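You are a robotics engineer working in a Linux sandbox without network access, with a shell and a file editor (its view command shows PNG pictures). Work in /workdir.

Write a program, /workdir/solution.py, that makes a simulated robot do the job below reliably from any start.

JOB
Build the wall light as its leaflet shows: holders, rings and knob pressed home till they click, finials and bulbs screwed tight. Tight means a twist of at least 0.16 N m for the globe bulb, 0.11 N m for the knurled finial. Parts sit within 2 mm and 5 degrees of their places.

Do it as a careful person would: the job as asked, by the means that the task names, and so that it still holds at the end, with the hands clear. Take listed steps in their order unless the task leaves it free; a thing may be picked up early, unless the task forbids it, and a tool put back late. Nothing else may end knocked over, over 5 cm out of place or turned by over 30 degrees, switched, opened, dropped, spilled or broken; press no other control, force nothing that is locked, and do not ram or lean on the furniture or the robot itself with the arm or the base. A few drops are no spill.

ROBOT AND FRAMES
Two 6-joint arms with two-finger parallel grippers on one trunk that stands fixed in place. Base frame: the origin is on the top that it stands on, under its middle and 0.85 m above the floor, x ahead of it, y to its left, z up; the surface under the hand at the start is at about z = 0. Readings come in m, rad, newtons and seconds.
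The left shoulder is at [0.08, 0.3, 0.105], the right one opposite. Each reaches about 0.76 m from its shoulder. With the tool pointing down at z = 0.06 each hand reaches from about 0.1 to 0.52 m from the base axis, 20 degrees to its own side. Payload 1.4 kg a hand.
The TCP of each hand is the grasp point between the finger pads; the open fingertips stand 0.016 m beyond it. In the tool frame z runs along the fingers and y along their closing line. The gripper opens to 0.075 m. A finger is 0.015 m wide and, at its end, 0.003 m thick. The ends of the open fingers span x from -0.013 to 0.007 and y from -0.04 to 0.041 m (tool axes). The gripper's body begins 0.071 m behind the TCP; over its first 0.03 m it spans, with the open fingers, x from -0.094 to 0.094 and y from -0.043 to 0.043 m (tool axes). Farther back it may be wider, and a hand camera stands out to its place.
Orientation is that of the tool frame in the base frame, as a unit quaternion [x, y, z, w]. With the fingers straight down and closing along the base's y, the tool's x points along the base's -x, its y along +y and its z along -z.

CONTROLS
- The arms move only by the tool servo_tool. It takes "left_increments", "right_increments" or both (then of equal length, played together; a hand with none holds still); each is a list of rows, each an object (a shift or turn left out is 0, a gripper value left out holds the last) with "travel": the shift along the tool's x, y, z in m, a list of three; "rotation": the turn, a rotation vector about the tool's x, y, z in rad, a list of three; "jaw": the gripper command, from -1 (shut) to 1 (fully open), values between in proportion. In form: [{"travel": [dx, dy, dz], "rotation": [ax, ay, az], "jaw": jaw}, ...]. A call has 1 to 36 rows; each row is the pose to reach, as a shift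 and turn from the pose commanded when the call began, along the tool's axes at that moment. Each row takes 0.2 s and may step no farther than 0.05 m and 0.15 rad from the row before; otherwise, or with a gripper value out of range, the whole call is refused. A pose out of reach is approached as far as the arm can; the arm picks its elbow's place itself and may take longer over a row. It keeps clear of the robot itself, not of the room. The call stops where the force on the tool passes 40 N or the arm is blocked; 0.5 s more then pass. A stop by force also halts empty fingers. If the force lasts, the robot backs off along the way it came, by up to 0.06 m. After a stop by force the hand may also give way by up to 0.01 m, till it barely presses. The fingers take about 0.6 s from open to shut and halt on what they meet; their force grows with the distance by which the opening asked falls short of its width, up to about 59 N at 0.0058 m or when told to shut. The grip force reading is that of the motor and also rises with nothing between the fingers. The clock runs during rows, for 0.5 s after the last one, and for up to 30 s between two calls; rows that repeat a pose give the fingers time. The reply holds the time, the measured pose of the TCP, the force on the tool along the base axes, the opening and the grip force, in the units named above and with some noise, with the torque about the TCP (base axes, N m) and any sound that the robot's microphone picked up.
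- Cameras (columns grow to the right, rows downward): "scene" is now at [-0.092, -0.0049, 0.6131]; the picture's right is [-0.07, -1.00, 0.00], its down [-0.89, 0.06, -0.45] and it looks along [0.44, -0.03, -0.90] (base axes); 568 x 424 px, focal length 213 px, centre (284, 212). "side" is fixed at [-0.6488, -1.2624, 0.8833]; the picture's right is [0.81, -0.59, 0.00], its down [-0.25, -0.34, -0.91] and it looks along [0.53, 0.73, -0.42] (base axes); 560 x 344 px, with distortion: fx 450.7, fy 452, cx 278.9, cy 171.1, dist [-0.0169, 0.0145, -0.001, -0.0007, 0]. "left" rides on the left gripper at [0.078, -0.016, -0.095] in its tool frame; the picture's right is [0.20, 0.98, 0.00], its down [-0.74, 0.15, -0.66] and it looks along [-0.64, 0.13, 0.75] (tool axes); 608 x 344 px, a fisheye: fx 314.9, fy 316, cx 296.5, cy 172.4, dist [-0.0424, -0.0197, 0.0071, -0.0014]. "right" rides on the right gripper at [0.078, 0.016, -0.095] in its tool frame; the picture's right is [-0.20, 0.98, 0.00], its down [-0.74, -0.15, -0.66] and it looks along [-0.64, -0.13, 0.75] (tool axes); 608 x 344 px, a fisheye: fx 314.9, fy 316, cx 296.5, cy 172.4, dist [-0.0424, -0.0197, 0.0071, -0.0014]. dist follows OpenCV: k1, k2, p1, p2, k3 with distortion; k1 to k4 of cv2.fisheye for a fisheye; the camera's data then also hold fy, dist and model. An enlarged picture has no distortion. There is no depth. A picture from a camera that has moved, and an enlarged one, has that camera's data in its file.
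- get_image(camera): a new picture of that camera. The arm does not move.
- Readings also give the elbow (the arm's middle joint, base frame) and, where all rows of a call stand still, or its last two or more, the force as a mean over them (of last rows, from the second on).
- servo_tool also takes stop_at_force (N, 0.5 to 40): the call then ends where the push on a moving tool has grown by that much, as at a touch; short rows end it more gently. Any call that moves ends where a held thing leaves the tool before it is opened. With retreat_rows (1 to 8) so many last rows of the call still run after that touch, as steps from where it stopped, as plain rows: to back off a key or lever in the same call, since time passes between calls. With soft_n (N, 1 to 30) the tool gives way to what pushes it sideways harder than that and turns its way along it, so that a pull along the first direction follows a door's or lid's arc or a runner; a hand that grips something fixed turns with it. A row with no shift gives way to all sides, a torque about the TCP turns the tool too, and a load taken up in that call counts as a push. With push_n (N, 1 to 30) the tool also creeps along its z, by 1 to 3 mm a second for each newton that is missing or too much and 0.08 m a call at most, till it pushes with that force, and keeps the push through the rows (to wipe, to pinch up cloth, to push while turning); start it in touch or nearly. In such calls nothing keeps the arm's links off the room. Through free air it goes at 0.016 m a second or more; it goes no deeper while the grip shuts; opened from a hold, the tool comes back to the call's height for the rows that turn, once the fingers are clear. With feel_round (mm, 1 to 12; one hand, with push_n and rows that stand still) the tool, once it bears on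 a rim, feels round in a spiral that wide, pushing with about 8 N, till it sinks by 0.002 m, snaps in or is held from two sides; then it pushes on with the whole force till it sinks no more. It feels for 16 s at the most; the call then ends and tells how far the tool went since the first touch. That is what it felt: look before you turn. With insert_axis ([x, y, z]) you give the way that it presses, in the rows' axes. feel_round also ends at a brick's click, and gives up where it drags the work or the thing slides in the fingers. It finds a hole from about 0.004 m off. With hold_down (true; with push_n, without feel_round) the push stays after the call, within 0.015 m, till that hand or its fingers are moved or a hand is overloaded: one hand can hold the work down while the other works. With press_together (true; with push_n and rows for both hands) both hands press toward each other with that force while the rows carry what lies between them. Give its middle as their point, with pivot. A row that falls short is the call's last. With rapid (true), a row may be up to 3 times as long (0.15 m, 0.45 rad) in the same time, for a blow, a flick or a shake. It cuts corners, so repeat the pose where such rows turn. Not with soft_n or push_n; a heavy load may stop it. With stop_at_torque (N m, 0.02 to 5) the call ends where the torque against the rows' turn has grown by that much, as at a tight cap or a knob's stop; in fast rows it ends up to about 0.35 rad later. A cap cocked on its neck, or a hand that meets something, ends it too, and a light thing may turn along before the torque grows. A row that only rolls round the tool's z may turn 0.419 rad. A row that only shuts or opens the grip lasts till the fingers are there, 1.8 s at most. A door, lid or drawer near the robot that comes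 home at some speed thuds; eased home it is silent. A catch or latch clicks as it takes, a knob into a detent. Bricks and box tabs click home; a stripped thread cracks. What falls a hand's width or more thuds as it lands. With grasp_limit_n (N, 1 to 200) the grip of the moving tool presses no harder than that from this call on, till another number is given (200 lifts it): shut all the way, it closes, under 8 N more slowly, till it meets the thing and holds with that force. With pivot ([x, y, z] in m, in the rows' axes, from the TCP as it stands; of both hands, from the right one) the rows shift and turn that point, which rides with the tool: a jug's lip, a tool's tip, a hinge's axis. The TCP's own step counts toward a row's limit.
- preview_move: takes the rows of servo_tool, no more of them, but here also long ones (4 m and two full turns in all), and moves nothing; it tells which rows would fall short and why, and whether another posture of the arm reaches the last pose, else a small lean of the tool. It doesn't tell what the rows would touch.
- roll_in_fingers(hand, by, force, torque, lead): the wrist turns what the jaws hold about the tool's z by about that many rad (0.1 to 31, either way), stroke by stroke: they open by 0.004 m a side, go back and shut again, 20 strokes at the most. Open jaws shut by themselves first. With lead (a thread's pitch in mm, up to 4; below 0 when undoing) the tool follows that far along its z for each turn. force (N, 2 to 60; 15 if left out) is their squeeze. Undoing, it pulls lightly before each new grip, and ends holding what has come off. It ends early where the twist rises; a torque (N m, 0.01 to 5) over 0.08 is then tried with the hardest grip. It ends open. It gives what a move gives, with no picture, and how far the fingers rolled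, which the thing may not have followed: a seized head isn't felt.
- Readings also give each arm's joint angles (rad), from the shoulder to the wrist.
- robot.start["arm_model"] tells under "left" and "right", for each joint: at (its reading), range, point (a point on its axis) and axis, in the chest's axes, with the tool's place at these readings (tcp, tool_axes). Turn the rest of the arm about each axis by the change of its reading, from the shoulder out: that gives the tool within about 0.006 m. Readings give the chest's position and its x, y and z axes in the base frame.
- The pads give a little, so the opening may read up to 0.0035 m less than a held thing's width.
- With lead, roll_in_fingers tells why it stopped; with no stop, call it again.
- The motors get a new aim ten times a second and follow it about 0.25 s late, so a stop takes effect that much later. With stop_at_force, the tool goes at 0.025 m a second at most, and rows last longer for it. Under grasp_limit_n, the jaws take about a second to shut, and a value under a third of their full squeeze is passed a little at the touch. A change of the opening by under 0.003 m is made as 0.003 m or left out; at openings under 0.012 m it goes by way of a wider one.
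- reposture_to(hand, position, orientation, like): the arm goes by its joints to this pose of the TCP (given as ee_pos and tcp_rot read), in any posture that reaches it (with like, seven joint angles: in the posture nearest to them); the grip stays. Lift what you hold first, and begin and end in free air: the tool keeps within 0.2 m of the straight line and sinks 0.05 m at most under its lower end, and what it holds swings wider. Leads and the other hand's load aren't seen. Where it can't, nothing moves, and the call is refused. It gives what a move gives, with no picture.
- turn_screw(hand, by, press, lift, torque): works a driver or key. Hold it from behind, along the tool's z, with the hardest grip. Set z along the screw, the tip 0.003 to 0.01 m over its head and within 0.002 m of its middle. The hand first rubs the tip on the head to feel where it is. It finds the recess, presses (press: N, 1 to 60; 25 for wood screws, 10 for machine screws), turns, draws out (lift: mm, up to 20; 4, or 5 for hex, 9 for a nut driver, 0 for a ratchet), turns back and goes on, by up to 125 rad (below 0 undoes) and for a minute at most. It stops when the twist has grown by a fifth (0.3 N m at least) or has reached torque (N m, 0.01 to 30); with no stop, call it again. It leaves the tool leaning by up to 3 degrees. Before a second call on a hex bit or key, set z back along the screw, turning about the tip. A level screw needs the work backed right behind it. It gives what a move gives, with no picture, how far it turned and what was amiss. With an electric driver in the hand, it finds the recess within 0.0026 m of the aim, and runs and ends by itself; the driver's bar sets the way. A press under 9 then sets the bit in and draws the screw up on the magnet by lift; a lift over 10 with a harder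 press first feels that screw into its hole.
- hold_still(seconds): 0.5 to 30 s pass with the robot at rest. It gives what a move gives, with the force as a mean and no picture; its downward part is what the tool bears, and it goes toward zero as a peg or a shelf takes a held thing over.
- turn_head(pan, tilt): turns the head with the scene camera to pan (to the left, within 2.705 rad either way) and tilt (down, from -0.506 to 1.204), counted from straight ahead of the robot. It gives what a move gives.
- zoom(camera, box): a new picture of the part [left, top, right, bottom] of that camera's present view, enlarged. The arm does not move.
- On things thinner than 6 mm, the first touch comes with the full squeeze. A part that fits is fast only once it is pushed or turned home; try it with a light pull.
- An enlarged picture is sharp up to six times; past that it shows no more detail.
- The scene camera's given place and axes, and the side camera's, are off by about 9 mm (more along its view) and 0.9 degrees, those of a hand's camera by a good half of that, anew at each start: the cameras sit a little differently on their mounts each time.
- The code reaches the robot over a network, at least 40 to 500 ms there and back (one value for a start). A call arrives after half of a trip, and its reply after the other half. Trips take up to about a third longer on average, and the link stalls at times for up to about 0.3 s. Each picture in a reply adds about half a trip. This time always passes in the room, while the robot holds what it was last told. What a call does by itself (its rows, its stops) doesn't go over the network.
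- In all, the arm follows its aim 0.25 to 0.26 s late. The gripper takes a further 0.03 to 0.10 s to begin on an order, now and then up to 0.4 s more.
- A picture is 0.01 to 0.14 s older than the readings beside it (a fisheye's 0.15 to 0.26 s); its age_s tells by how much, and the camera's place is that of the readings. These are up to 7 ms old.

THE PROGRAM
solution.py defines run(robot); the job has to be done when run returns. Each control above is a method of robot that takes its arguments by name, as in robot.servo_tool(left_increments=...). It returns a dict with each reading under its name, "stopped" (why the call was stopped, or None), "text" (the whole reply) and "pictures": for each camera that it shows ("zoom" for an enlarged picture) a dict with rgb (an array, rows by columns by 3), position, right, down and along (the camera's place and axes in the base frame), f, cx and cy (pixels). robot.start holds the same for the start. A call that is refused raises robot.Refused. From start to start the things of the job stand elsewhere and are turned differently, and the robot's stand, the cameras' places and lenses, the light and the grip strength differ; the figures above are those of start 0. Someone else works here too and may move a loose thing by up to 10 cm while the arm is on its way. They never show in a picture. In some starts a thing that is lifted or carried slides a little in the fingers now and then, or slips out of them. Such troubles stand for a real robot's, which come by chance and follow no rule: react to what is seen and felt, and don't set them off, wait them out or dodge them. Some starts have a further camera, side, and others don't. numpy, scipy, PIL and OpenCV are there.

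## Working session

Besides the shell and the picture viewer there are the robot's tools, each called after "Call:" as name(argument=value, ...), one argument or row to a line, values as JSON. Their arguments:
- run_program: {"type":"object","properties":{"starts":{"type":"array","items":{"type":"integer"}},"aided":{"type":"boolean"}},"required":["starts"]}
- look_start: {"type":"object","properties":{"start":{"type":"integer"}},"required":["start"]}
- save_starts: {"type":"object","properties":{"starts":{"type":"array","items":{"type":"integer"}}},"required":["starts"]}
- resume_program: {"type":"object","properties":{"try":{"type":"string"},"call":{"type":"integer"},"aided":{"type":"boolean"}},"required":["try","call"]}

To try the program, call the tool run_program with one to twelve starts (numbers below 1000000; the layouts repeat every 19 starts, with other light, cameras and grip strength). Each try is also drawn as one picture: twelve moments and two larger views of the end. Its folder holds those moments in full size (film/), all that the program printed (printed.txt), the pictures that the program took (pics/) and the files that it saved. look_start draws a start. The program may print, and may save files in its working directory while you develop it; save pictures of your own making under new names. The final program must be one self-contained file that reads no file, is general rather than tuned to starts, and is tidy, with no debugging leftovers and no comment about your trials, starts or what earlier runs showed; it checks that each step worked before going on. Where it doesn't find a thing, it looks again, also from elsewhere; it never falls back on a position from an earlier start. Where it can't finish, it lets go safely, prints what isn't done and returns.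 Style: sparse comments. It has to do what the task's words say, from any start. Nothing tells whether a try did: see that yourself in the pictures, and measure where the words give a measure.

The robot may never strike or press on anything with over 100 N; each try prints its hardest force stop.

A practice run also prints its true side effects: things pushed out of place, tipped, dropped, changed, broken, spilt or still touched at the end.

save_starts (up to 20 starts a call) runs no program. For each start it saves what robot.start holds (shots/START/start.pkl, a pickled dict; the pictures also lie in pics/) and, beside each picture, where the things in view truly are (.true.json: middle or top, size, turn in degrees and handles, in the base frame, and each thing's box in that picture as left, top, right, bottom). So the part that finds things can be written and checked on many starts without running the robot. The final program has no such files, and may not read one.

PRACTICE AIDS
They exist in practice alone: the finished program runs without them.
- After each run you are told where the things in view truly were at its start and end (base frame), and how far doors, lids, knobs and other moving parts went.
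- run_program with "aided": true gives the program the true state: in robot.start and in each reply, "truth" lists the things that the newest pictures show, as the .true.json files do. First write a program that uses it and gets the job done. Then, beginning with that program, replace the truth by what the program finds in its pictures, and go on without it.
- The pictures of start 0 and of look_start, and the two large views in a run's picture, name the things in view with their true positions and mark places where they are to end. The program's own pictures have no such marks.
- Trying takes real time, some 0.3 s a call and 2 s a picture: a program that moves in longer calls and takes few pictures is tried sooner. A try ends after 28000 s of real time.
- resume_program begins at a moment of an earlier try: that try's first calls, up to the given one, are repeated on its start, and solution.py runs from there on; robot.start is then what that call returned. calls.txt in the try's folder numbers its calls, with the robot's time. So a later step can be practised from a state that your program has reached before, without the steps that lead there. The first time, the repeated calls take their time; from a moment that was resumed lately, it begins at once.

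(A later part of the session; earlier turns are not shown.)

```bash
cd /workdir && ls && wc -l src/*.py && cat ex/p2.py
```

```text
ba.py
dev_base.py
dev_tail.py
dv.py
ex
exp.py
lg.py
mk.py
mont.py
pics
pl.sh
runs
shots
show.py
solution.py
src
st.py
start0
sub.py
t_asm.py
t_asm2.py
t_b4.py
t_b5.py
t_bd.py
t_board.py
t_board2.py
t_board3.py
t_bulb.py
t_cal.py
t_cal2.py
t_cal3.py
t_cal4.py
t_cal5.py
t_ck.py
t_close.py
t_col.py
t_d2.py
t_dims.py
t_f.py
t_fall.py
t_fing.py
t_fing2.py
t_grip.py
t_guard.py
t_guard2.py
t_guard3.py
t_guard4.py
t_held.py
t_k2.py
t_k3.py
t_kin.py
t_knob.py
t_l.py
t_lag.py
t_map.py
t_mouth.py
t_mouth2.py
t_mouth3.py
t_near.py
t_parts.py
t_ph.py
t_pl.py
t_plan.py
t_prof.py
t_put.py
t_put2.py
t_reach.py
t_rect.py
t_spot.py
t_spot2.py
t_tiles.py
t_tray.py
t_v.py
t_v2.py
t_wide.py
t_x.py
t_x2.py
t_z.py
tmp
vw.py
   195 src/a_geom.py
   373 src/b_vision.py
   308 src/c_parts.py
   237 src/d_arm.py
   144 src/e_space.py
   278 src/f_bench.py
   156 src/g_survey.py
   385 src/h_handler.py
   305 src/i_job.py
  2381 total
def develop(robot):
    job = Job(robot); job.survey(); checkpoint(job, 'survey')
    for k, at in enumerate(SEATS):
        job.fit(STEPS[0], at); checkpoint(job, 'holder%d' % k)
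    step, at = STEPS[1], SEATS[1]
    place = shift(*at, step.height); job.start_afresh(); arm = None
    while not arm: arm = job.advance(job.locate(PLATE, job.bench.board[:3, 3]), job.bench.board @ place, step.rise, step.lean)
    out = []
    for n, (size, squeeze) in enumerate([(0.7, 35), (1.2, 35), (0.35, 35), (0.7, 35), (1.2, 35), (0.35, 35), (0.7, 60), (1.2, 60), (0.35, 60), (0.7, 60), (1.2, 60), (0.35, 60)]):
        arm.grip(squeeze)
        if not job.carry(arm, job.bench.board @ place, step.rise): break
        board = job.line_up(arm, step, at, job.aim(arm, at))
        c = _State.calls
        ok = job.lower(arm, step, board @ place, size * MM) is not None
        log('RESULT', size, squeeze, ok); out.append(int(ok))
        if not arm.held: break
        if ok:
            job.sight_held(arm)
            job.draw_off(arm, step, board @ place)
        q = arm.solve(shift(*job.rng.normal(size=2) * 0.03, 0.03) @ arm.tool @ spin(job.rng.choice((-0.4, 0.4))))
        if q is not None: job.travel(arm, q)
    print(out, job.finish())
```

Call:
run_program(
  starts=[59,65,66,61,55,56],
)

```text
start 59: the program ran to its end; ended at 1373 s after 533 calls; force stops 0; side effects: none; picture: runs/038_start59/film.png
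truly, at the start (base frame, m): light backboard middle [0.273, 0.103, 0.027], turned -51.0 degrees; rosette middle [0.305, 0.305, 0.011], turned -90.0 degrees; amber shade middle [0.235, -0.122, 0.012], turned -90.0 degrees; rosette middle [0.289, 0.38, 0.011], turned 10.0 degrees; amber shade middle [0.235, -0.21, 0.012], turned -90.0 degrees; rosette middle [0.305, 0.461, 0.011], turned -90.0 degrees; amber shade middle [0.235, -0.298, 0.012], turned -90.0 degrees; cover plate middle [0.408, 0.39, 0.013], turned -90.0 degrees; lamp holder middle [0.228, 0.416, 0.018], turned -167.0 degrees; shade ring middle [0.327, -0.098, 0.013], turned 94.0 degrees; globe bulb middle [0.429, -0.147, 0.025], turned -22.0 degrees; lamp holder middle [0.133, 0.402, 0.012], turned -39.0 degrees; shade ring middle [0.3, -0.174, 0.013], turned 8.0 degrees; globe bulb middle [0.424, -0.232, 0.024], turned 0.0 degrees; lamp holder middle [0.144, 0.504, 0.013], turned -127.0 degrees; shade ring middle [0.3, -0.26, 0.013], turned -143.0 degrees
truly, at the end (base frame, m): light backboard middle [0.273, 0.103, 0.027], turned -51.0 degrees; rosette middle [0.305, 0.305, 0.011], turned -90.0 degrees; amber shade middle [0.235, -0.122, 0.012], turned -90.0 degrees; rosette middle [0.289, 0.38, 0.011], turned 10.0 degrees; amber shade middle [0.235, -0.21, 0.012], turned -90.0 degrees; rosette middle [0.305, 0.461, 0.011], turned -90.0 degrees; amber shade middle [0.235, -0.298, 0.012], turned -90.0 degrees; cover plate middle [0.409, 0.389, 0.013], turned -90.0 degrees; lamp holder middle [0.334, 0.049, 0.048], turned -167.0 degrees; shade ring middle [0.327, -0.098, 0.013], turned 94.0 degrees; globe bulb middle [0.429, -0.147, 0.025], turned -22.0 degrees; lamp holder middle [0.233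, 0.173, 0.048], turned -78.0 degrees; shade ring middle [0.3, -0.174, 0.013], turned 8.0 degrees; globe bulb middle [0.424, -0.232, 0.024], turned 0.0 degrees; lamp holder middle [0.284, 0.111, 0.048], turned -92.0 degrees; shade ring middle [0.3, -0.26, 0.013], turned -143.0 degrees
[1, 1, 0, 0, 1, 1, 1, 1, 1, 1, 1, 0] ['1 x plate', '2 x finial', '3 x rosette', '3 x shade', '3 x ring', '3 x bulb', '1 x knob']

start 65: the program ran to its end; ended at 1520 s after 558 calls; force stops 0; side effects: vlight cover is still touched; picture: runs/038_start65/film.png
truly, at the start (base frame, m): light backboard middle [0.266, 0.301, 0.027], turned 123.0 degrees; rosette middle [0.305, 0.505, 0.011], turned -90.0 degrees; amber shade middle [0.238, 0.076, 0.012], turned -90.0 degrees; rosette middle [0.305, 0.583, 0.011], turned -90.0 degrees; amber shade middle [0.238, -0.012, 0.012], turned -90.0 degrees; rosette middle [0.272, 0.66, 0.011], turned 154.0 degrees; amber shade middle [0.238, -0.1, 0.012], turned -90.0 degrees; cover plate middle [0.408, 0.59, 0.013], turned -90.0 degrees; lamp holder middle [0.088, 0.456, 0.013], turned 165.0 degrees; shade ring middle [0.318, 0.076, 0.013], turned -90.0 degrees; globe bulb middle [0.396, 0.076, 0.042], turned -90.0 degrees; lamp holder middle [0.225, 0.542, 0.018], turned -171.0 degrees; shade ring middle [0.329, -0.032, 0.013], turned -6.0 degrees; globe bulb middle [0.396, -0.008, 0.042], turned -90.0 degrees; lamp holder middle [0.059, 0.606, 0.013], turned 114.0 degrees; shade ring middle [0.318, -0.084, 0.013], turned -90.0 degrees
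truly, at the end (base frame, m): light backboard middle [0.266, 0.301, 0.027], turned 123.0 degrees; rosette middle [0.305, 0.505, 0.011], turned -90.0 degrees; amber shade middle [0.238, 0.076, 0.012], turned -90.0 degrees; rosette middle [0.305, 0.583, 0.011], turned -90.0 degrees; amber shade middle [0.238, -0.012, 0.012], turned -90.0 degrees; rosette middle [0.272, 0.66, 0.011], turned 154.0 degrees; amber shade middle [0.238, -0.1, 0.012], turned -90.0 degrees; cover plate middle [0.252, 0.267, 0.106], turned 100.0 degrees; lamp holder middle [0.256, 0.294, 0.048], turned 110.0 degrees; shade ring middle [0.318, 0.076, 0.013], turned -90.0 degrees; globe bulb middle [0.396, 0.076, 0.042], turned -90.0 degrees; lamp holder middle [0.212, 0.361, 0.048], turned 104.0 degrees; shade ring middle [0.329, -0.032, 0.013], turned -6.0 degrees; globe bulb middle [0.396, -0.008, 0.042], turned -90.0 degrees; lamp holder middle [0.299, 0.227, 0.048], turned 51.0 degrees; shade ring middle [0.318, -0.084, 0.013], turned -90.0 degrees
[1, 1, 0, 1, 1, 1, 1, 0, 1, 0, 1, 1] ['1 x plate', '2 x finial', '3 x rosette', '3 x shade', '3 x ring', '3 x bulb', '1 x knob']

start 66: the program ran to its end; ended at 1281 s after 488 calls; force stops 0; side effects: none; picture: runs/038_start66/film.png
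truly, at the start (base frame, m): light backboard middle [0.309, 0.199, 0.027], turned 12.0 degrees; rosette middle [0.305, 0.405, 0.011], turned -90.0 degrees; amber shade middle [0.238, -0.024, 0.012], turned -90.0 degrees; rosette middle [0.296, 0.48, 0.011], turned 35.0 degrees; amber shade middle [0.238, -0.112, 0.012], turned -90.0 degrees; rosette middle [0.305, 0.561, 0.011], turned -90.0 degrees; amber shade middle [0.238, -0.2, 0.012], turned -90.0 degrees; cover plate middle [0.408, 0.49, 0.013], turned -90.0 degrees; lamp holder middle [0.218, 0.498, 0.017], turned -11.0 degrees; shade ring middle [0.302, 0.0, 0.013], turned 112.0 degrees; globe bulb middle [0.452, 0.115, 0.02], turned -104.0 degrees; lamp holder middle [0.082, 0.476, 0.013], turned 117.0 degrees; shade ring middle [0.331, -0.126, 0.013], turned 44.0 degrees; globe bulb middle [0.396, -0.108, 0.042], turned -90.0 degrees; lamp holder middle [0.143, 0.552, 0.013], turned 112.0 degrees; shade ring middle [0.318, -0.184, 0.013], turned -90.0 degrees
truly, at the end (base frame, m): light backboard middle [0.309, 0.199, 0.027], turned 12.0 degrees; rosette middle [0.307, 0.405, 0.011], turned -90.0 degrees; amber shade middle [0.238, -0.024, 0.012], turned -90.0 degrees; rosette middle [0.298, 0.48, 0.011], turned 35.0 degrees; amber shade middle [0.238, -0.112, 0.012], turned -90.0 degrees; rosette middle [0.307, 0.561, 0.011], turned -90.0 degrees; amber shade middle [0.238, -0.2, 0.012], turned -90.0 degrees; cover plate middle [0.412, 0.491, 0.013], turned 90.0 degrees; lamp holder middle [0.227, 0.195, 0.048], turned -101.0 degrees; shade ring middle [0.302, 0.0, 0.013], turned 112.0 degrees; globe bulb middle [0.452, 0.115, 0.02], turned -104.0 degrees; lamp holder middle [0.384, 0.229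, 0.048], turned 88.0 degrees; shade ring middle [0.331, -0.126, 0.013], turned 44.0 degrees; globe bulb middle [0.396, -0.108, 0.042], turned -90.0 degrees; lamp holder middle [0.306, 0.212, 0.048], turned -106.0 degrees; shade ring middle [0.318, -0.184, 0.013], turned -90.0 degrees
[0, 0, 1, 1, 1, 1, 1, 1, 1, 1, 0, 1] ['1 x plate', '2 x finial', '3 x rosette', '3 x shade', '3 x ring', '3 x bulb', '1 x knob']

start 61: the program ran to its end; ended at 1252 s after 502 calls; force stops 0; side effects: none; picture: runs/038_start61/film.png
truly, at the start (base frame, m): light backboard middle [0.294, 0.285, 0.027], turned 158.0 degrees; rosette middle [0.305, 0.505, 0.011], turned -90.0 degrees; amber shade middle [0.238, 0.076, 0.012], turned -90.0 degrees; rosette middle [0.305, 0.583, 0.011], turned -90.0 degrees; amber shade middle [0.238, -0.012, 0.012], turned -90.0 degrees; rosette middle [0.305, 0.661, 0.011], turned -90.0 degrees; amber shade middle [0.238, -0.1, 0.012], turned -90.0 degrees; cover plate middle [0.408, 0.59, 0.013], turned -90.0 degrees; lamp holder middle [0.114, 0.481, 0.013], turned -175.0 degrees; shade ring middle [0.318, 0.076, 0.013], turned -90.0 degrees; globe bulb middle [0.365, 0.111, 0.024], turned -166.0 degrees; lamp holder middle [0.18, 0.448, 0.013], turned -75.0 degrees; shade ring middle [0.324, 0.01, 0.013], turned -96.0 degrees; globe bulb middle [0.354, 0.049, 0.024], turned 160.0 degrees; lamp holder middle [0.095, 0.599, 0.013], turned -38.0 degrees; shade ring middle [0.309, -0.093, 0.013], turned -135.0 degrees
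truly, at the end (base frame, m): light backboard middle [0.295, 0.285, 0.027], turned 158.0 degrees; rosette middle [0.305, 0.505, 0.011], turned -90.0 degrees; amber shade middle [0.238, 0.076, 0.012], turned -90.0 degrees; rosette middle [0.305, 0.583, 0.011], turned -90.0 degrees; amber shade middle [0.238, -0.012, 0.012], turned -90.0 degrees; rosette middle [0.305, 0.661, 0.011], turned -90.0 degrees; amber shade middle [0.238, -0.1, 0.012], turned -90.0 degrees; cover plate middle [0.408, 0.592, 0.013], turned -90.0 degrees; lamp holder middle [0.29, 0.273, 0.048], turned 71.0 degrees; shade ring middle [0.318, 0.076, 0.013], turned -90.0 degrees; globe bulb middle [0.365, 0.111, 0.024], turned -166.0 degrees; lamp holder middle [0.216, 0.303, 0.048], turned -144.0 degrees; shade ring middle [0.324, 0.01, 0.013], turned -96.0 degrees; globe bulb middle [0.354, 0.049, 0.024], turned 160.0 degrees; lamp holder middle [0.364, 0.243, 0.048], turned 138.0 degrees; shade ring middle [0.309, -0.093, 0.013], turned -135.0 degrees
[0, 0, 0, 1, 1, 0, 0, 0, 1, 1, 1, 0] ['1 x plate', '2 x finial', '3 x rosette', '3 x shade', '3 x ring', '3 x bulb', '1 x knob']

start 55: the program ran to its end; ended at 1528 s after 537 calls; force stops 0; side effects: none; picture: runs/038_start55/film.png
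truly, at the start (base frame, m): light backboard middle [0.308, 0.086, 0.027], turned -60.0 degrees; rosette middle [0.326, 0.29, 0.011], turned 142.0 degrees; amber shade middle [0.238, -0.124, 0.012], turned -90.0 degrees; rosette middle [0.24, 0.431, 0.011], turned 117.0 degrees; amber shade middle [0.238, -0.212, 0.012], turned -90.0 degrees; rosette middle [0.332, 0.443, 0.011], turned -4.0 degrees; amber shade middle [0.238, -0.3, 0.012], turned -90.0 degrees; cover plate middle [0.408, 0.39, 0.013], turned -90.0 degrees; lamp holder middle [0.082, 0.436, 0.012], turned 152.0 degrees; shade ring middle [0.326, -0.133, 0.013], turned 71.0 degrees; globe bulb middle [0.396, -0.124, 0.042], turned -90.0 degrees; lamp holder middle [0.138, 0.283, 0.012], turned -18.0 degrees; shade ring middle [0.301, -0.19, 0.013], turned 167.0 degrees; globe bulb middle [0.437, -0.221, 0.024], turned 3.0 degrees; lamp holder middle [0.078, 0.516, 0.013], turned 8.0 degrees; shade ring middle [0.312, -0.309, 0.013], turned 23.0 degrees
truly, at the end (base frame, m): light backboard middle [0.307, 0.086, 0.027], turned -61.0 degrees; rosette middle [0.326, 0.29, 0.011], turned 142.0 degrees; amber shade middle [0.238, -0.124, 0.012], turned -90.0 degrees; rosette middle [0.24, 0.431, 0.011], turned 117.0 degrees; amber shade middle [0.238, -0.212, 0.012], turned -90.0 degrees; rosette middle [0.332, 0.443, 0.011], turned -4.0 degrees; amber shade middle [0.238, -0.3, 0.012], turned -90.0 degrees; cover plate middle [0.408, 0.387, 0.013], turned -90.0 degrees; lamp holder middle [0.318, 0.092, 0.048], turned -12.0 degrees; shade ring middle [0.326, -0.133, 0.013], turned 71.0 degrees; globe bulb middle [0.396, -0.124, 0.042], turned -90.0 degrees; lamp holder middle [0.357, 0.022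, 0.048], turned -103.0 degrees; shade ring middle [0.301, -0.19, 0.013], turned 167.0 degrees; globe bulb middle [0.437, -0.221, 0.024], turned 3.0 degrees; lamp holder middle [0.279, 0.162, 0.048], turned 157.0 degrees; shade ring middle [0.312, -0.309, 0.013], turned 23.0 degrees
[1, 1, 0, 1, 1, 0, 1, 0, 1, 0, 1, 0] ['1 x plate', '2 x finial', '3 x rosette', '3 x shade', '3 x ring', '3 x bulb', '1 x knob']

start 56: the program ran to its end; ended at 1267 s after 527 calls; force stops 0; side effects: none; picture: runs/038_start56/film.png
truly, at the start (base frame, m): light backboard middle [0.286, 0.313, 0.027], turned -156.0 degrees; rosette middle [0.305, 0.505, 0.011], turned -90.0 degrees; amber shade middle [0.243, 0.1, 0.012], turned -92.0 degrees; rosette middle [0.305, 0.583, 0.011], turned -90.0 degrees; amber shade middle [0.24, 0.012, 0.012], turned -92.0 degrees; rosette middle [0.305, 0.661, 0.011], turned -90.0 degrees; amber shade middle [0.237, -0.076, 0.012], turned -92.0 degrees; cover plate middle [0.408, 0.59, 0.013], turned -90.0 degrees; lamp holder middle [0.166, 0.593, 0.013], turned -95.0 degrees; shade ring middle [0.32, 0.122, 0.013], turned -80.0 degrees; globe bulb middle [0.401, 0.095, 0.042], turned -92.0 degrees; lamp holder middle [0.069, 0.669, 0.013], turned 110.0 degrees; shade ring middle [0.336, 0.039, 0.013], turned 116.0 degrees; globe bulb middle [0.398, 0.011, 0.042], turned -92.0 degrees; lamp holder middle [0.099, 0.53, 0.013], turned 52.0 degrees; shade ring middle [0.306, -0.046, 0.013], turned -156.0 degrees
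truly, at the end (base frame, m): light backboard middle [0.286, 0.313, 0.027], turned -156.0 degrees; rosette middle [0.305, 0.505, 0.011], turned -90.0 degrees; amber shade middle [0.243, 0.1, 0.012], turned -92.0 degrees; rosette middle [0.305, 0.583, 0.011], turned -90.0 degrees; amber shade middle [0.24, 0.012, 0.012], turned -92.0 degrees; rosette middle [0.305, 0.661, 0.011], turned -90.0 degrees; amber shade middle [0.237, -0.076, 0.012], turned -92.0 degrees; cover plate middle [0.408, 0.59, 0.013], turned -90.0 degrees; lamp holder middle [0.292, 0.301, 0.048], turned 111.0 degrees; shade ring middle [0.32, 0.122, 0.013], turned -80.0 degrees; globe bulb middle [0.401, 0.095, 0.042], turned -92.0 degrees; lamp holder middle [0.219, 0.269, 0.048], turned -81.0 degrees; shade ring middle [0.336, 0.039, 0.013], turned 116.0 degrees; globe bulb middle [0.398, 0.011, 0.042], turned -92.0 degrees; lamp holder middle [0.365, 0.333, 0.048], turned 85.0 degrees; shade ring middle [0.306, -0.046, 0.013], turned -156.0 degrees
[0, 0, 0, 0, 0, 0, 0, 0, 0, 0, 0, 0] ['1 x plate', '2 x finial', '3 x rosette', '3 x shade', '3 x ring', '3 x bulb', '1 x knob']
```

```bash
cd /workdir && cat src/i_job.py
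```

```text
# ---------------------------------------------------------------- assembly

# a part's places on the board, the heights of its foot there and as it enters, and the lean in degrees to spare
Step = collections.namedtuple('Step', 'kind places height entry fixing lean')
Step.rise = property(lambda step: step.entry - step.height + 0.014)
STEPS = [Step(HOLDER, SEATS, 0.0222, SEAT_TOP, 'press', 18), Step(PLATE, SEATS[1:2], 0.028, 0.0594, None, 24),
         Step(FINIAL, STUDS, PLATE_TOP, STUD_TOP, 'screw', 12), Step(ROSETTE, SEATS, PLATE_TOP, HOLDER_TOP, None, 24),
         Step(SHADE, SEATS, 0.056, HOLDER_TOP, None, 24), Step(RING, SEATS, 0.059, HOLDER_TOP, 'press', 24),
         Step(BULB, SEATS, 0.055, HOLDER_TOP, 'screw', 42), Step(KNOB, [SHAFT], 0.0225, SHAFT_TOP, 'press', 18)]
Thread = collections.namedtuple('Thread', 'pitch turns torque squeeze')
THREADS = {FINIAL: Thread(0.001, 6, 0.11, 60), BULB: Thread(0.003, 3, 0.16, 30)}
PROBES = [(0, 0)] + [(r * math.cos(a), r * math.sin(a)) for r, n in ((0.001, 5), (0.002, 9)) for a in np.arange(n) * 2 * math.pi / n]
TURN = 2 * math.pi
# how far a part has sunk once it is surely over its rim
CHAMFER, SINKS = 0.0017, {RING: 0.006, BULB: 0.0045, KNOB: 0.0075}


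def swung(T, about, angle):
    return pose(p=about[:3, 3]) @ spin(angle) @ pose(p=-about[:3, 3]) @ T


class Job(Handler):
    """Fits the parts to the board."""

    def sight_board(self, arm, at, least=0.36, cover=None):
        """The fit of the board round one of its points, or of the holders through the held plate's holes.
        Its level is where that point lies for this arm."""
        bench, plate = self.bench, arm.held and arm.held.kind is PLATE
        middle = apply(arm.tool, 0.02 * EX) if plate else apply(bench.board, (*at, 0.04))
        view = self.view_from_hand(arm, middle, 0.1 if plate else 0.085)
        if arm.held:
            cover = [(SHEET if plate else arm.held.kind.outside, inv(arm.eye) @ arm.hold)]
        elif cover:
            cover = [(cover.kind.outside, inv(view.T) @ cover.T)]
        for doubt in (1, 8) if least > 0.3 else (1,):
            spread = np.diag(vec(0.001 * doubt, 0.001 * doubt, 0.0005, 0.002, 0.002, 0.008 * doubt))
            fit = find(view, MOUTHS if plate else bench.assembly(), bench.board, spread, cover, 1000 * doubt)
            log('board', fit and round(fit.quality, 2), fit and fit.count, fit and untwist(inv(bench.board) @ fit.T) * 1e3)
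            if fit and fit.quality > least:
                board = levelled(fit.T)
                fit.level = pose(p=apply(fit.T, (*at, 0.05)) - apply(board, (*at, 0.05))) @ board
                bench.move_board(levelled(fit.level))
                return fit
        return None

    def aim(self, arm, at):
        """Sights the board; where the held part hides it, first from one side."""
        fit, home, tool = self.sight_board(arm, at), arm.q, arm.tool
        for side in (0.07, -0.07) * (fit is None):
            q = arm.solve(shift(z=0.015) @ tool @ shift(y=side))
            fit = q is not None and self.travel(arm, q, rest=2) and self.sight_board(arm, at)
            if fit and self.travel(arm, home, rest=2):
                return (self.sight_board(arm, at, 0.1) or fit).level
        return fit.level if fit else None

    def foot(self, arm, target):
        """Where the held part's foot is, from target."""
        return apply(arm.tool, arm.hold[:3, 3]) - target[:3, 3]

    def hover(self, arm, T):
        """Brings the held part to T; False where it is lost or the arm can't get there."""
        if arm.glide(self.tool_for(arm, T), pace=0.006) and not arm.empty:
            arm.refused.append(arm.q)
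            return False
        arm.settle(self.tool_for(arm, T), 0.0005, arm.hold[:3, 3], tries=3)
        return self.holding(arm)

    def line_up(self, arm, step, at, board):
        """Measures the plate and the holders once more, from just over them."""
        near = self.hover(arm, board @ shift(*at, step.entry + 0.004))
        fit = near and self.sight_held(arm) and self.sight_board(arm, at)
        return fit.level if fit else board

    def enter(self, arm, step, target, size):
        """Feels the held part in over its rim, at places up to size aside; gives the place where it went in, or None."""
        entry, push = step.entry - step.height, 4 if step.fixing == 'press' else 0
        inside = entry - SINKS.get(step.kind, CHAMFER)
        for x, y in (p for p in PROBES if norm(p) < size):
            at = lambda z: shift(x, y, entry + z) @ target
            if not self.hover(arm, at(0.003)):
                break
            before = self.foot(arm, target)
            arm.glide(self.tool_for(arm, at(-0.007)), pace=0.004, free=False, rest=2, push=push)
            off = self.foot(arm, target)
            log('probe', before * 1e3, off * 1e3, round(entry * 1e3, 1), arm.force)
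            found, height = shift(*off[:2] / 2) @ target, off[2]
            if inside < height < entry - CHAMFER and not arm.empty:
                height = self.wiggle(arm, found, (entry - 0.007, inside - 0.006), 0.0015, 2)
            if not self.holding(arm):
                break
            if height < inside or (push and arm.clicked):
                return found
        if arm.held:
            arm.glide(self.tool_for(arm, at(0.014)))
        return None

    def press(self, arm, step, target):
        """Presses the held part home, harder and harder till it clicks."""
        arm.grip(60)
        for force in (6, 12, 18, 24, 29, 33, 37, 41, 45):
            if arm.clicked or arm.empty or (force > 33 and arm.force[2] > 29):
                break
            if arm.glide(self.tool_for(arm, target), push=force, free=False, rest=2) == 'out of reach':
                arm.refused.append(arm.q)
                break
            log('press', force, self.foot(arm, target) * 1e3, arm.force, arm.opening)
        arm.glide(arm.tool, free=False)
        return arm.clicked

    def wiggle(self, arm, target, heights, size, turns):
        """Moves the held part between two heights in small circles; the plate swivels as well."""
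        poses = []
        for share in np.linspace(0, 1, 8 * turns + 1)[1:]:
            radius, angle = size * math.sin(math.pi * share) ** 0.5, share * turns * TURN
            aside = shift(*radius * heading(angle)[:2], np.interp(share, (0, 1), heights))
            poses.append(self.tool_for(arm, aside @ target @ spin(12 * radius * math.sin(1.6 * angle))))
        arm.glide(*poses, pace=0.002, turn=0.012, free=False)
        log('wiggle', np.array(heights) * 1e3, self.foot(arm, target) * 1e3, arm.force)
        return self.foot(arm, target)[2]

    def draw_off(self, arm, step, target):
        self.wiggle(arm, target, (self.foot(arm, target)[2], step.entry - step.height + 0.002), 0.001, 2)
        arm.glide(self.tool_for(arm, shift(z=step.rise) @ target))

    def lower(self, arm, step, target, size):
        """Wiggles the held part down till it rests; where it sticks, it is drawn off again. Gives its place, or None."""
        entry = step.entry - step.height
        if not self.hover(arm, shift(z=entry + 0.003) @ target):
            return None
        log('hover', untwist(inv(nearest_like(step.kind, arm.tool @ arm.hold, target)) @ arm.tool @ arm.hold) * 1e3)
        levels = [entry + 0.001, *np.linspace(entry - 0.005, -0.003, round(entry / 0.009) + 1)]
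        for k, (high, low) in enumerate(zip(levels, levels[1:])):
            for radius in (0.001, 0.0006, 0.0016) if k else (size, size + 0.0006):
                height, high = self.wiggle(arm, target, (high, low), radius, 2 if k else 4), low + 0.002
                if not self.holding(arm):
                    return None
                if height < low + (0.005 if k else 0.003):
                    break
            else:
                self.draw_off(arm, step, target)
                return None
        arm.glide(arm.tool, free=False)
        return target

    def sweep(self, arm, tool, target, gap):
        """How far the hand can turn from tool round the upright through target: forward (clockwise) and back."""
        space, ends = self.bench.space(arm, [arm.held]), []
        for step in (-0.1, 0.1):
            angle, last = 0.0, arm.solve(tool, 0.0)
            while last is not None:
                q, top = (arm.solve(shift(z=z) @ swung(tool, target, angle + step), 0.05) for z in (-0.003, 0.009))
                if q is None or top is None or abs(q - last).max() > 0.35 or space.hand_gap(arm, q, gap) < self.least:
                    break
                angle, last = angle + step, q
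            ends.append(angle)
        return ends

    def swing(self, arm, tool, target, angles, heights, **options):
        """Turns the hand between two angles, the part between two heights; gives the stop and the angle reached."""
        shares = np.linspace(0, 1, 2 + int(abs(angles[1] - angles[0]) / 0.2))[1:]
        stopped = arm.glide(*(swung(shift(z=np.interp(s, (0, 1), heights)) @ tool, target, np.interp(s, (0, 1), angles))
                              for s in shares), free=arm.gap > 0, **options)
        middle = sum(angles) / 2
        return stopped, middle + wrap(rotvec(arm.tool[:3, :3] @ tool[:3, :3].T)[2] - middle)

    def screw(self, arm, step, target):
        """Turns the held part in, stroke by stroke; True where it came tight after its thread's turns."""
        thing, thread, tool = arm.held, THREADS[step.kind], self.tool_for(arm, target)
        height = lambda more=0.0: thread.pitch * max(0, thread.turns - (thing.turned + more) / TURN)
        gap, angle, snug, fresh, done = step.kind.width + 0.01, 0.0, False, thing.turned == 0, False
        low, high = self.sweep(arm, tool, target, gap)
        log('sweep', low, high)
        arm.glide(shift(z=height() - 0.003) @ tool, free=False, pace=0.004)
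        while thing.turned < (thread.turns + 2) * TURN and high - low > 0.25:
            if angle - low < min(0.4, (high - low) / 2):
                arm.open(gap)
                stopped, angle = self.swing(arm, tool, target, (angle, high), [height()] * 2, turn=0.28, rapid=True)
                high = angle - 0.1 if stopped else high
                if abs(self.foot(arm, target)[2] - height()) > 0.003:
                    arm.settle(swung(shift(z=height()) @ tool, target, angle), 0.002, tries=2)
            arm.grip(thread.squeeze if snug or thing.turned > 1.5 * TURN else step.kind.squeeze)
            if arm.empty:
                return False
            end = max(low, angle - 0.35) if snug else low
            stopped, reached = self.swing(arm, tool, target, (angle, end), (height() - 0.002, height(angle - end) - 0.002),
                                          turn=0.02 if snug else 0.14, stop_at_torque=thread.torque * (1.7 if snug else 1.4))
            thing.turned, angle = thing.turned + max(angle - reached, 0.05), reached
            log('stroke', round(thing.turned / RAD), snug, (stopped or '')[:50], (self.foot(arm, target) - height() * EZ) * 1e3, arm.torque, arm.opening)
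            tight = 'torque' in (stopped or '') or arm.torque[2] > thread.torque + 0.09
            done, snug, low = tight and snug, tight, angle + 0.1 if stopped and not tight else low
            if done or (fresh and high - low < 0.7 and thing.turned > 1):
                break
        arm.open(gap)
        self.swing(arm, tool, target, (angle, 0.0), [height()] * 2)
        return done and thing.turned > 0.8 * thread.turns * TURN

    def insert(self, arm, step, at):
        """Sets the held part into its place; gives that place as the arm sees it, or None."""
        place, arm.held.turned = shift(*at, step.height), 0.0
        for size in (0.0012, 0.0021, 0.0015):
            if not self.carry(arm, self.bench.board @ place, step.rise):
                break
            board = self.aim(arm, at)
            if step.kind is PLATE and board is not None:
                board, size = self.line_up(arm, step, at, board), size - 0.0005
            if not self.holding(arm):
                break
            if board is None:
                self.park(arm)
                self.bench.track_board()
                continue
            arm.clicked = False
            target = (self.enter if step.fixing else self.lower)(arm, step, board @ place, size)
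            if target is not None or not arm.held:
                return target
        if arm.held:
            self.set_down(arm, self.resorts(arm))
        return None

    def sight_place(self, step, at, arm, thing):
        """Measures how high a part sits over its place; False where it is not seen there."""
        board = self.sight_board(arm, at, cover=thing)
        if board is None:
            return False
        place, reach = shift(*at, step.height), step.entry - step.height
        board.view.cov = np.zeros((6, 6))
        fit = find(board.view, step.kind.outside, board.T @ shift(z=min(reach, 0.01) / 2) @ place,
                   np.diag((5e-4, 5e-4, 0.004, 0.01, 0.01, 1e-4)), [(self.bench.assembly(), board.C)], 500)
        log('place', fit and round(fit.quality, 2), fit and fit.count, fit and untwist(inv(board.T @ place) @ fit.T) * 1e3)
        high = (inv(board.T @ place) @ fit.T)[2, 3] if fit and fit.quality > 0.35 else math.inf
        if -0.005 < high < reach:
            thing.T, thing.askew = self.bench.board @ shift(z=high) @ place, False
        return -0.005 < high < reach

    def seen_seated(self, step, at, arm, thing):
        """Looks for a part in its place, if need be from a second viewpoint; one that is not there counts as fallen."""
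        sight = lambda: self.sight_place(step, at, arm, thing)
        home = arm.q
        if sight() or (self.stand_over(arm, thing.centre, 0.2) and sight() and self.travel(arm, home)):
            return True
        self.lose(thing, fell=True)
        return False

    def seated(self, step, at):
        """A loose part that has got into its place, if there is one."""
        p = apply(self.bench.board, (*at, 0))
        return next((t for t in self.bench.loose(step.kind) if t.upright and norm((t.T[:3, 3] - p)[:2]) < 0.005
                     and step.height - 0.005 < t.T[2, 3] < step.entry), None)

    def retake(self, thing, step, at):
        """Takes a seated part where it sits; one that is not to be fixed is drawn off and set in anew."""
        plan = self.handiest(thing, thing.T, 0.01 if step.fixing else step.rise)
        log('retake', plan.arm.name, thing.centre * 1e3)
        arm, plan.arm.clicked = plan.arm, False
        if not self.take(plan, functools.partial(self.seen_seated, step, at)):
            return arm, None
        target = pose(self.bench.board[:3, :3], (*thing.T[:2, 3], step.height))
        if step.fixing:
            return arm, target
        self.draw_off(arm, step, target)
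        return arm, self.insert(arm, step, at) if self.holding(arm) else None

    def fit(self, step, at):
        """Fits one part; after a mishap it takes the part anew, where it sits or wherever it has got to."""
        bench, place, tries, felt = self.bench, shift(*at, step.height), 0, False
        self.start_afresh()
        refusals = lambda: sum(len(arm.refused) for arm in self.arms)
        while tries < 20:
            things, before = self.locate(step.kind, apply(bench.board, (*at, 0))), refusals()
            seated = self.seated(step, at)
            if seated:
                arm, target = self.retake(seated, step, at)
            else:
                arm, felt = self.advance(things, bench.board @ place, step.rise, step.lean), False
                target = arm and self.insert(arm, step, at)
            if target is not None:
                thing = arm.held
                felt = not step.fixing or getattr(self, step.fixing)(arm, step, target) or felt
                self.release(arm, step.rise)
                play = 0.0035 if felt else 0.0016 if seated and step.fixing == 'press' else 0
                if self.seen_seated(step, at, arm, thing) and abs(thing.T[2, 3] - step.height) < play:
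                    thing.place, thing.T = place, bench.board @ place
                    log('DONE', step.kind.name, at, felt)
                    return
                log('FAILED', step.kind.name, at, felt)
            tries += 3 if target is not None else 0.3 if refusals() > before else 1
        raise Trouble(f'the {step.kind.name} will not go home')

    def build(self):
        self.survey()
        for step in STEPS:
            for at in step.places:
                self.fit(step, at)

    def finish(self):
        """Sets down what is held, clears the hands and names what is not fitted."""
        for arm in self.arms:
            with contextlib.suppress(Trouble, self.robot.Refused):
                if self.holding(arm):
                    self.set_down(arm, self.resorts(arm))
                self.park(arm)
        fitted = [t.kind for t in self.bench.things if t.fitted]
        return [f'{s.kind.count - fitted.count(s.kind)} x {s.kind.name}' for s in STEPS if fitted.count(s.kind) < s.kind.count]
```

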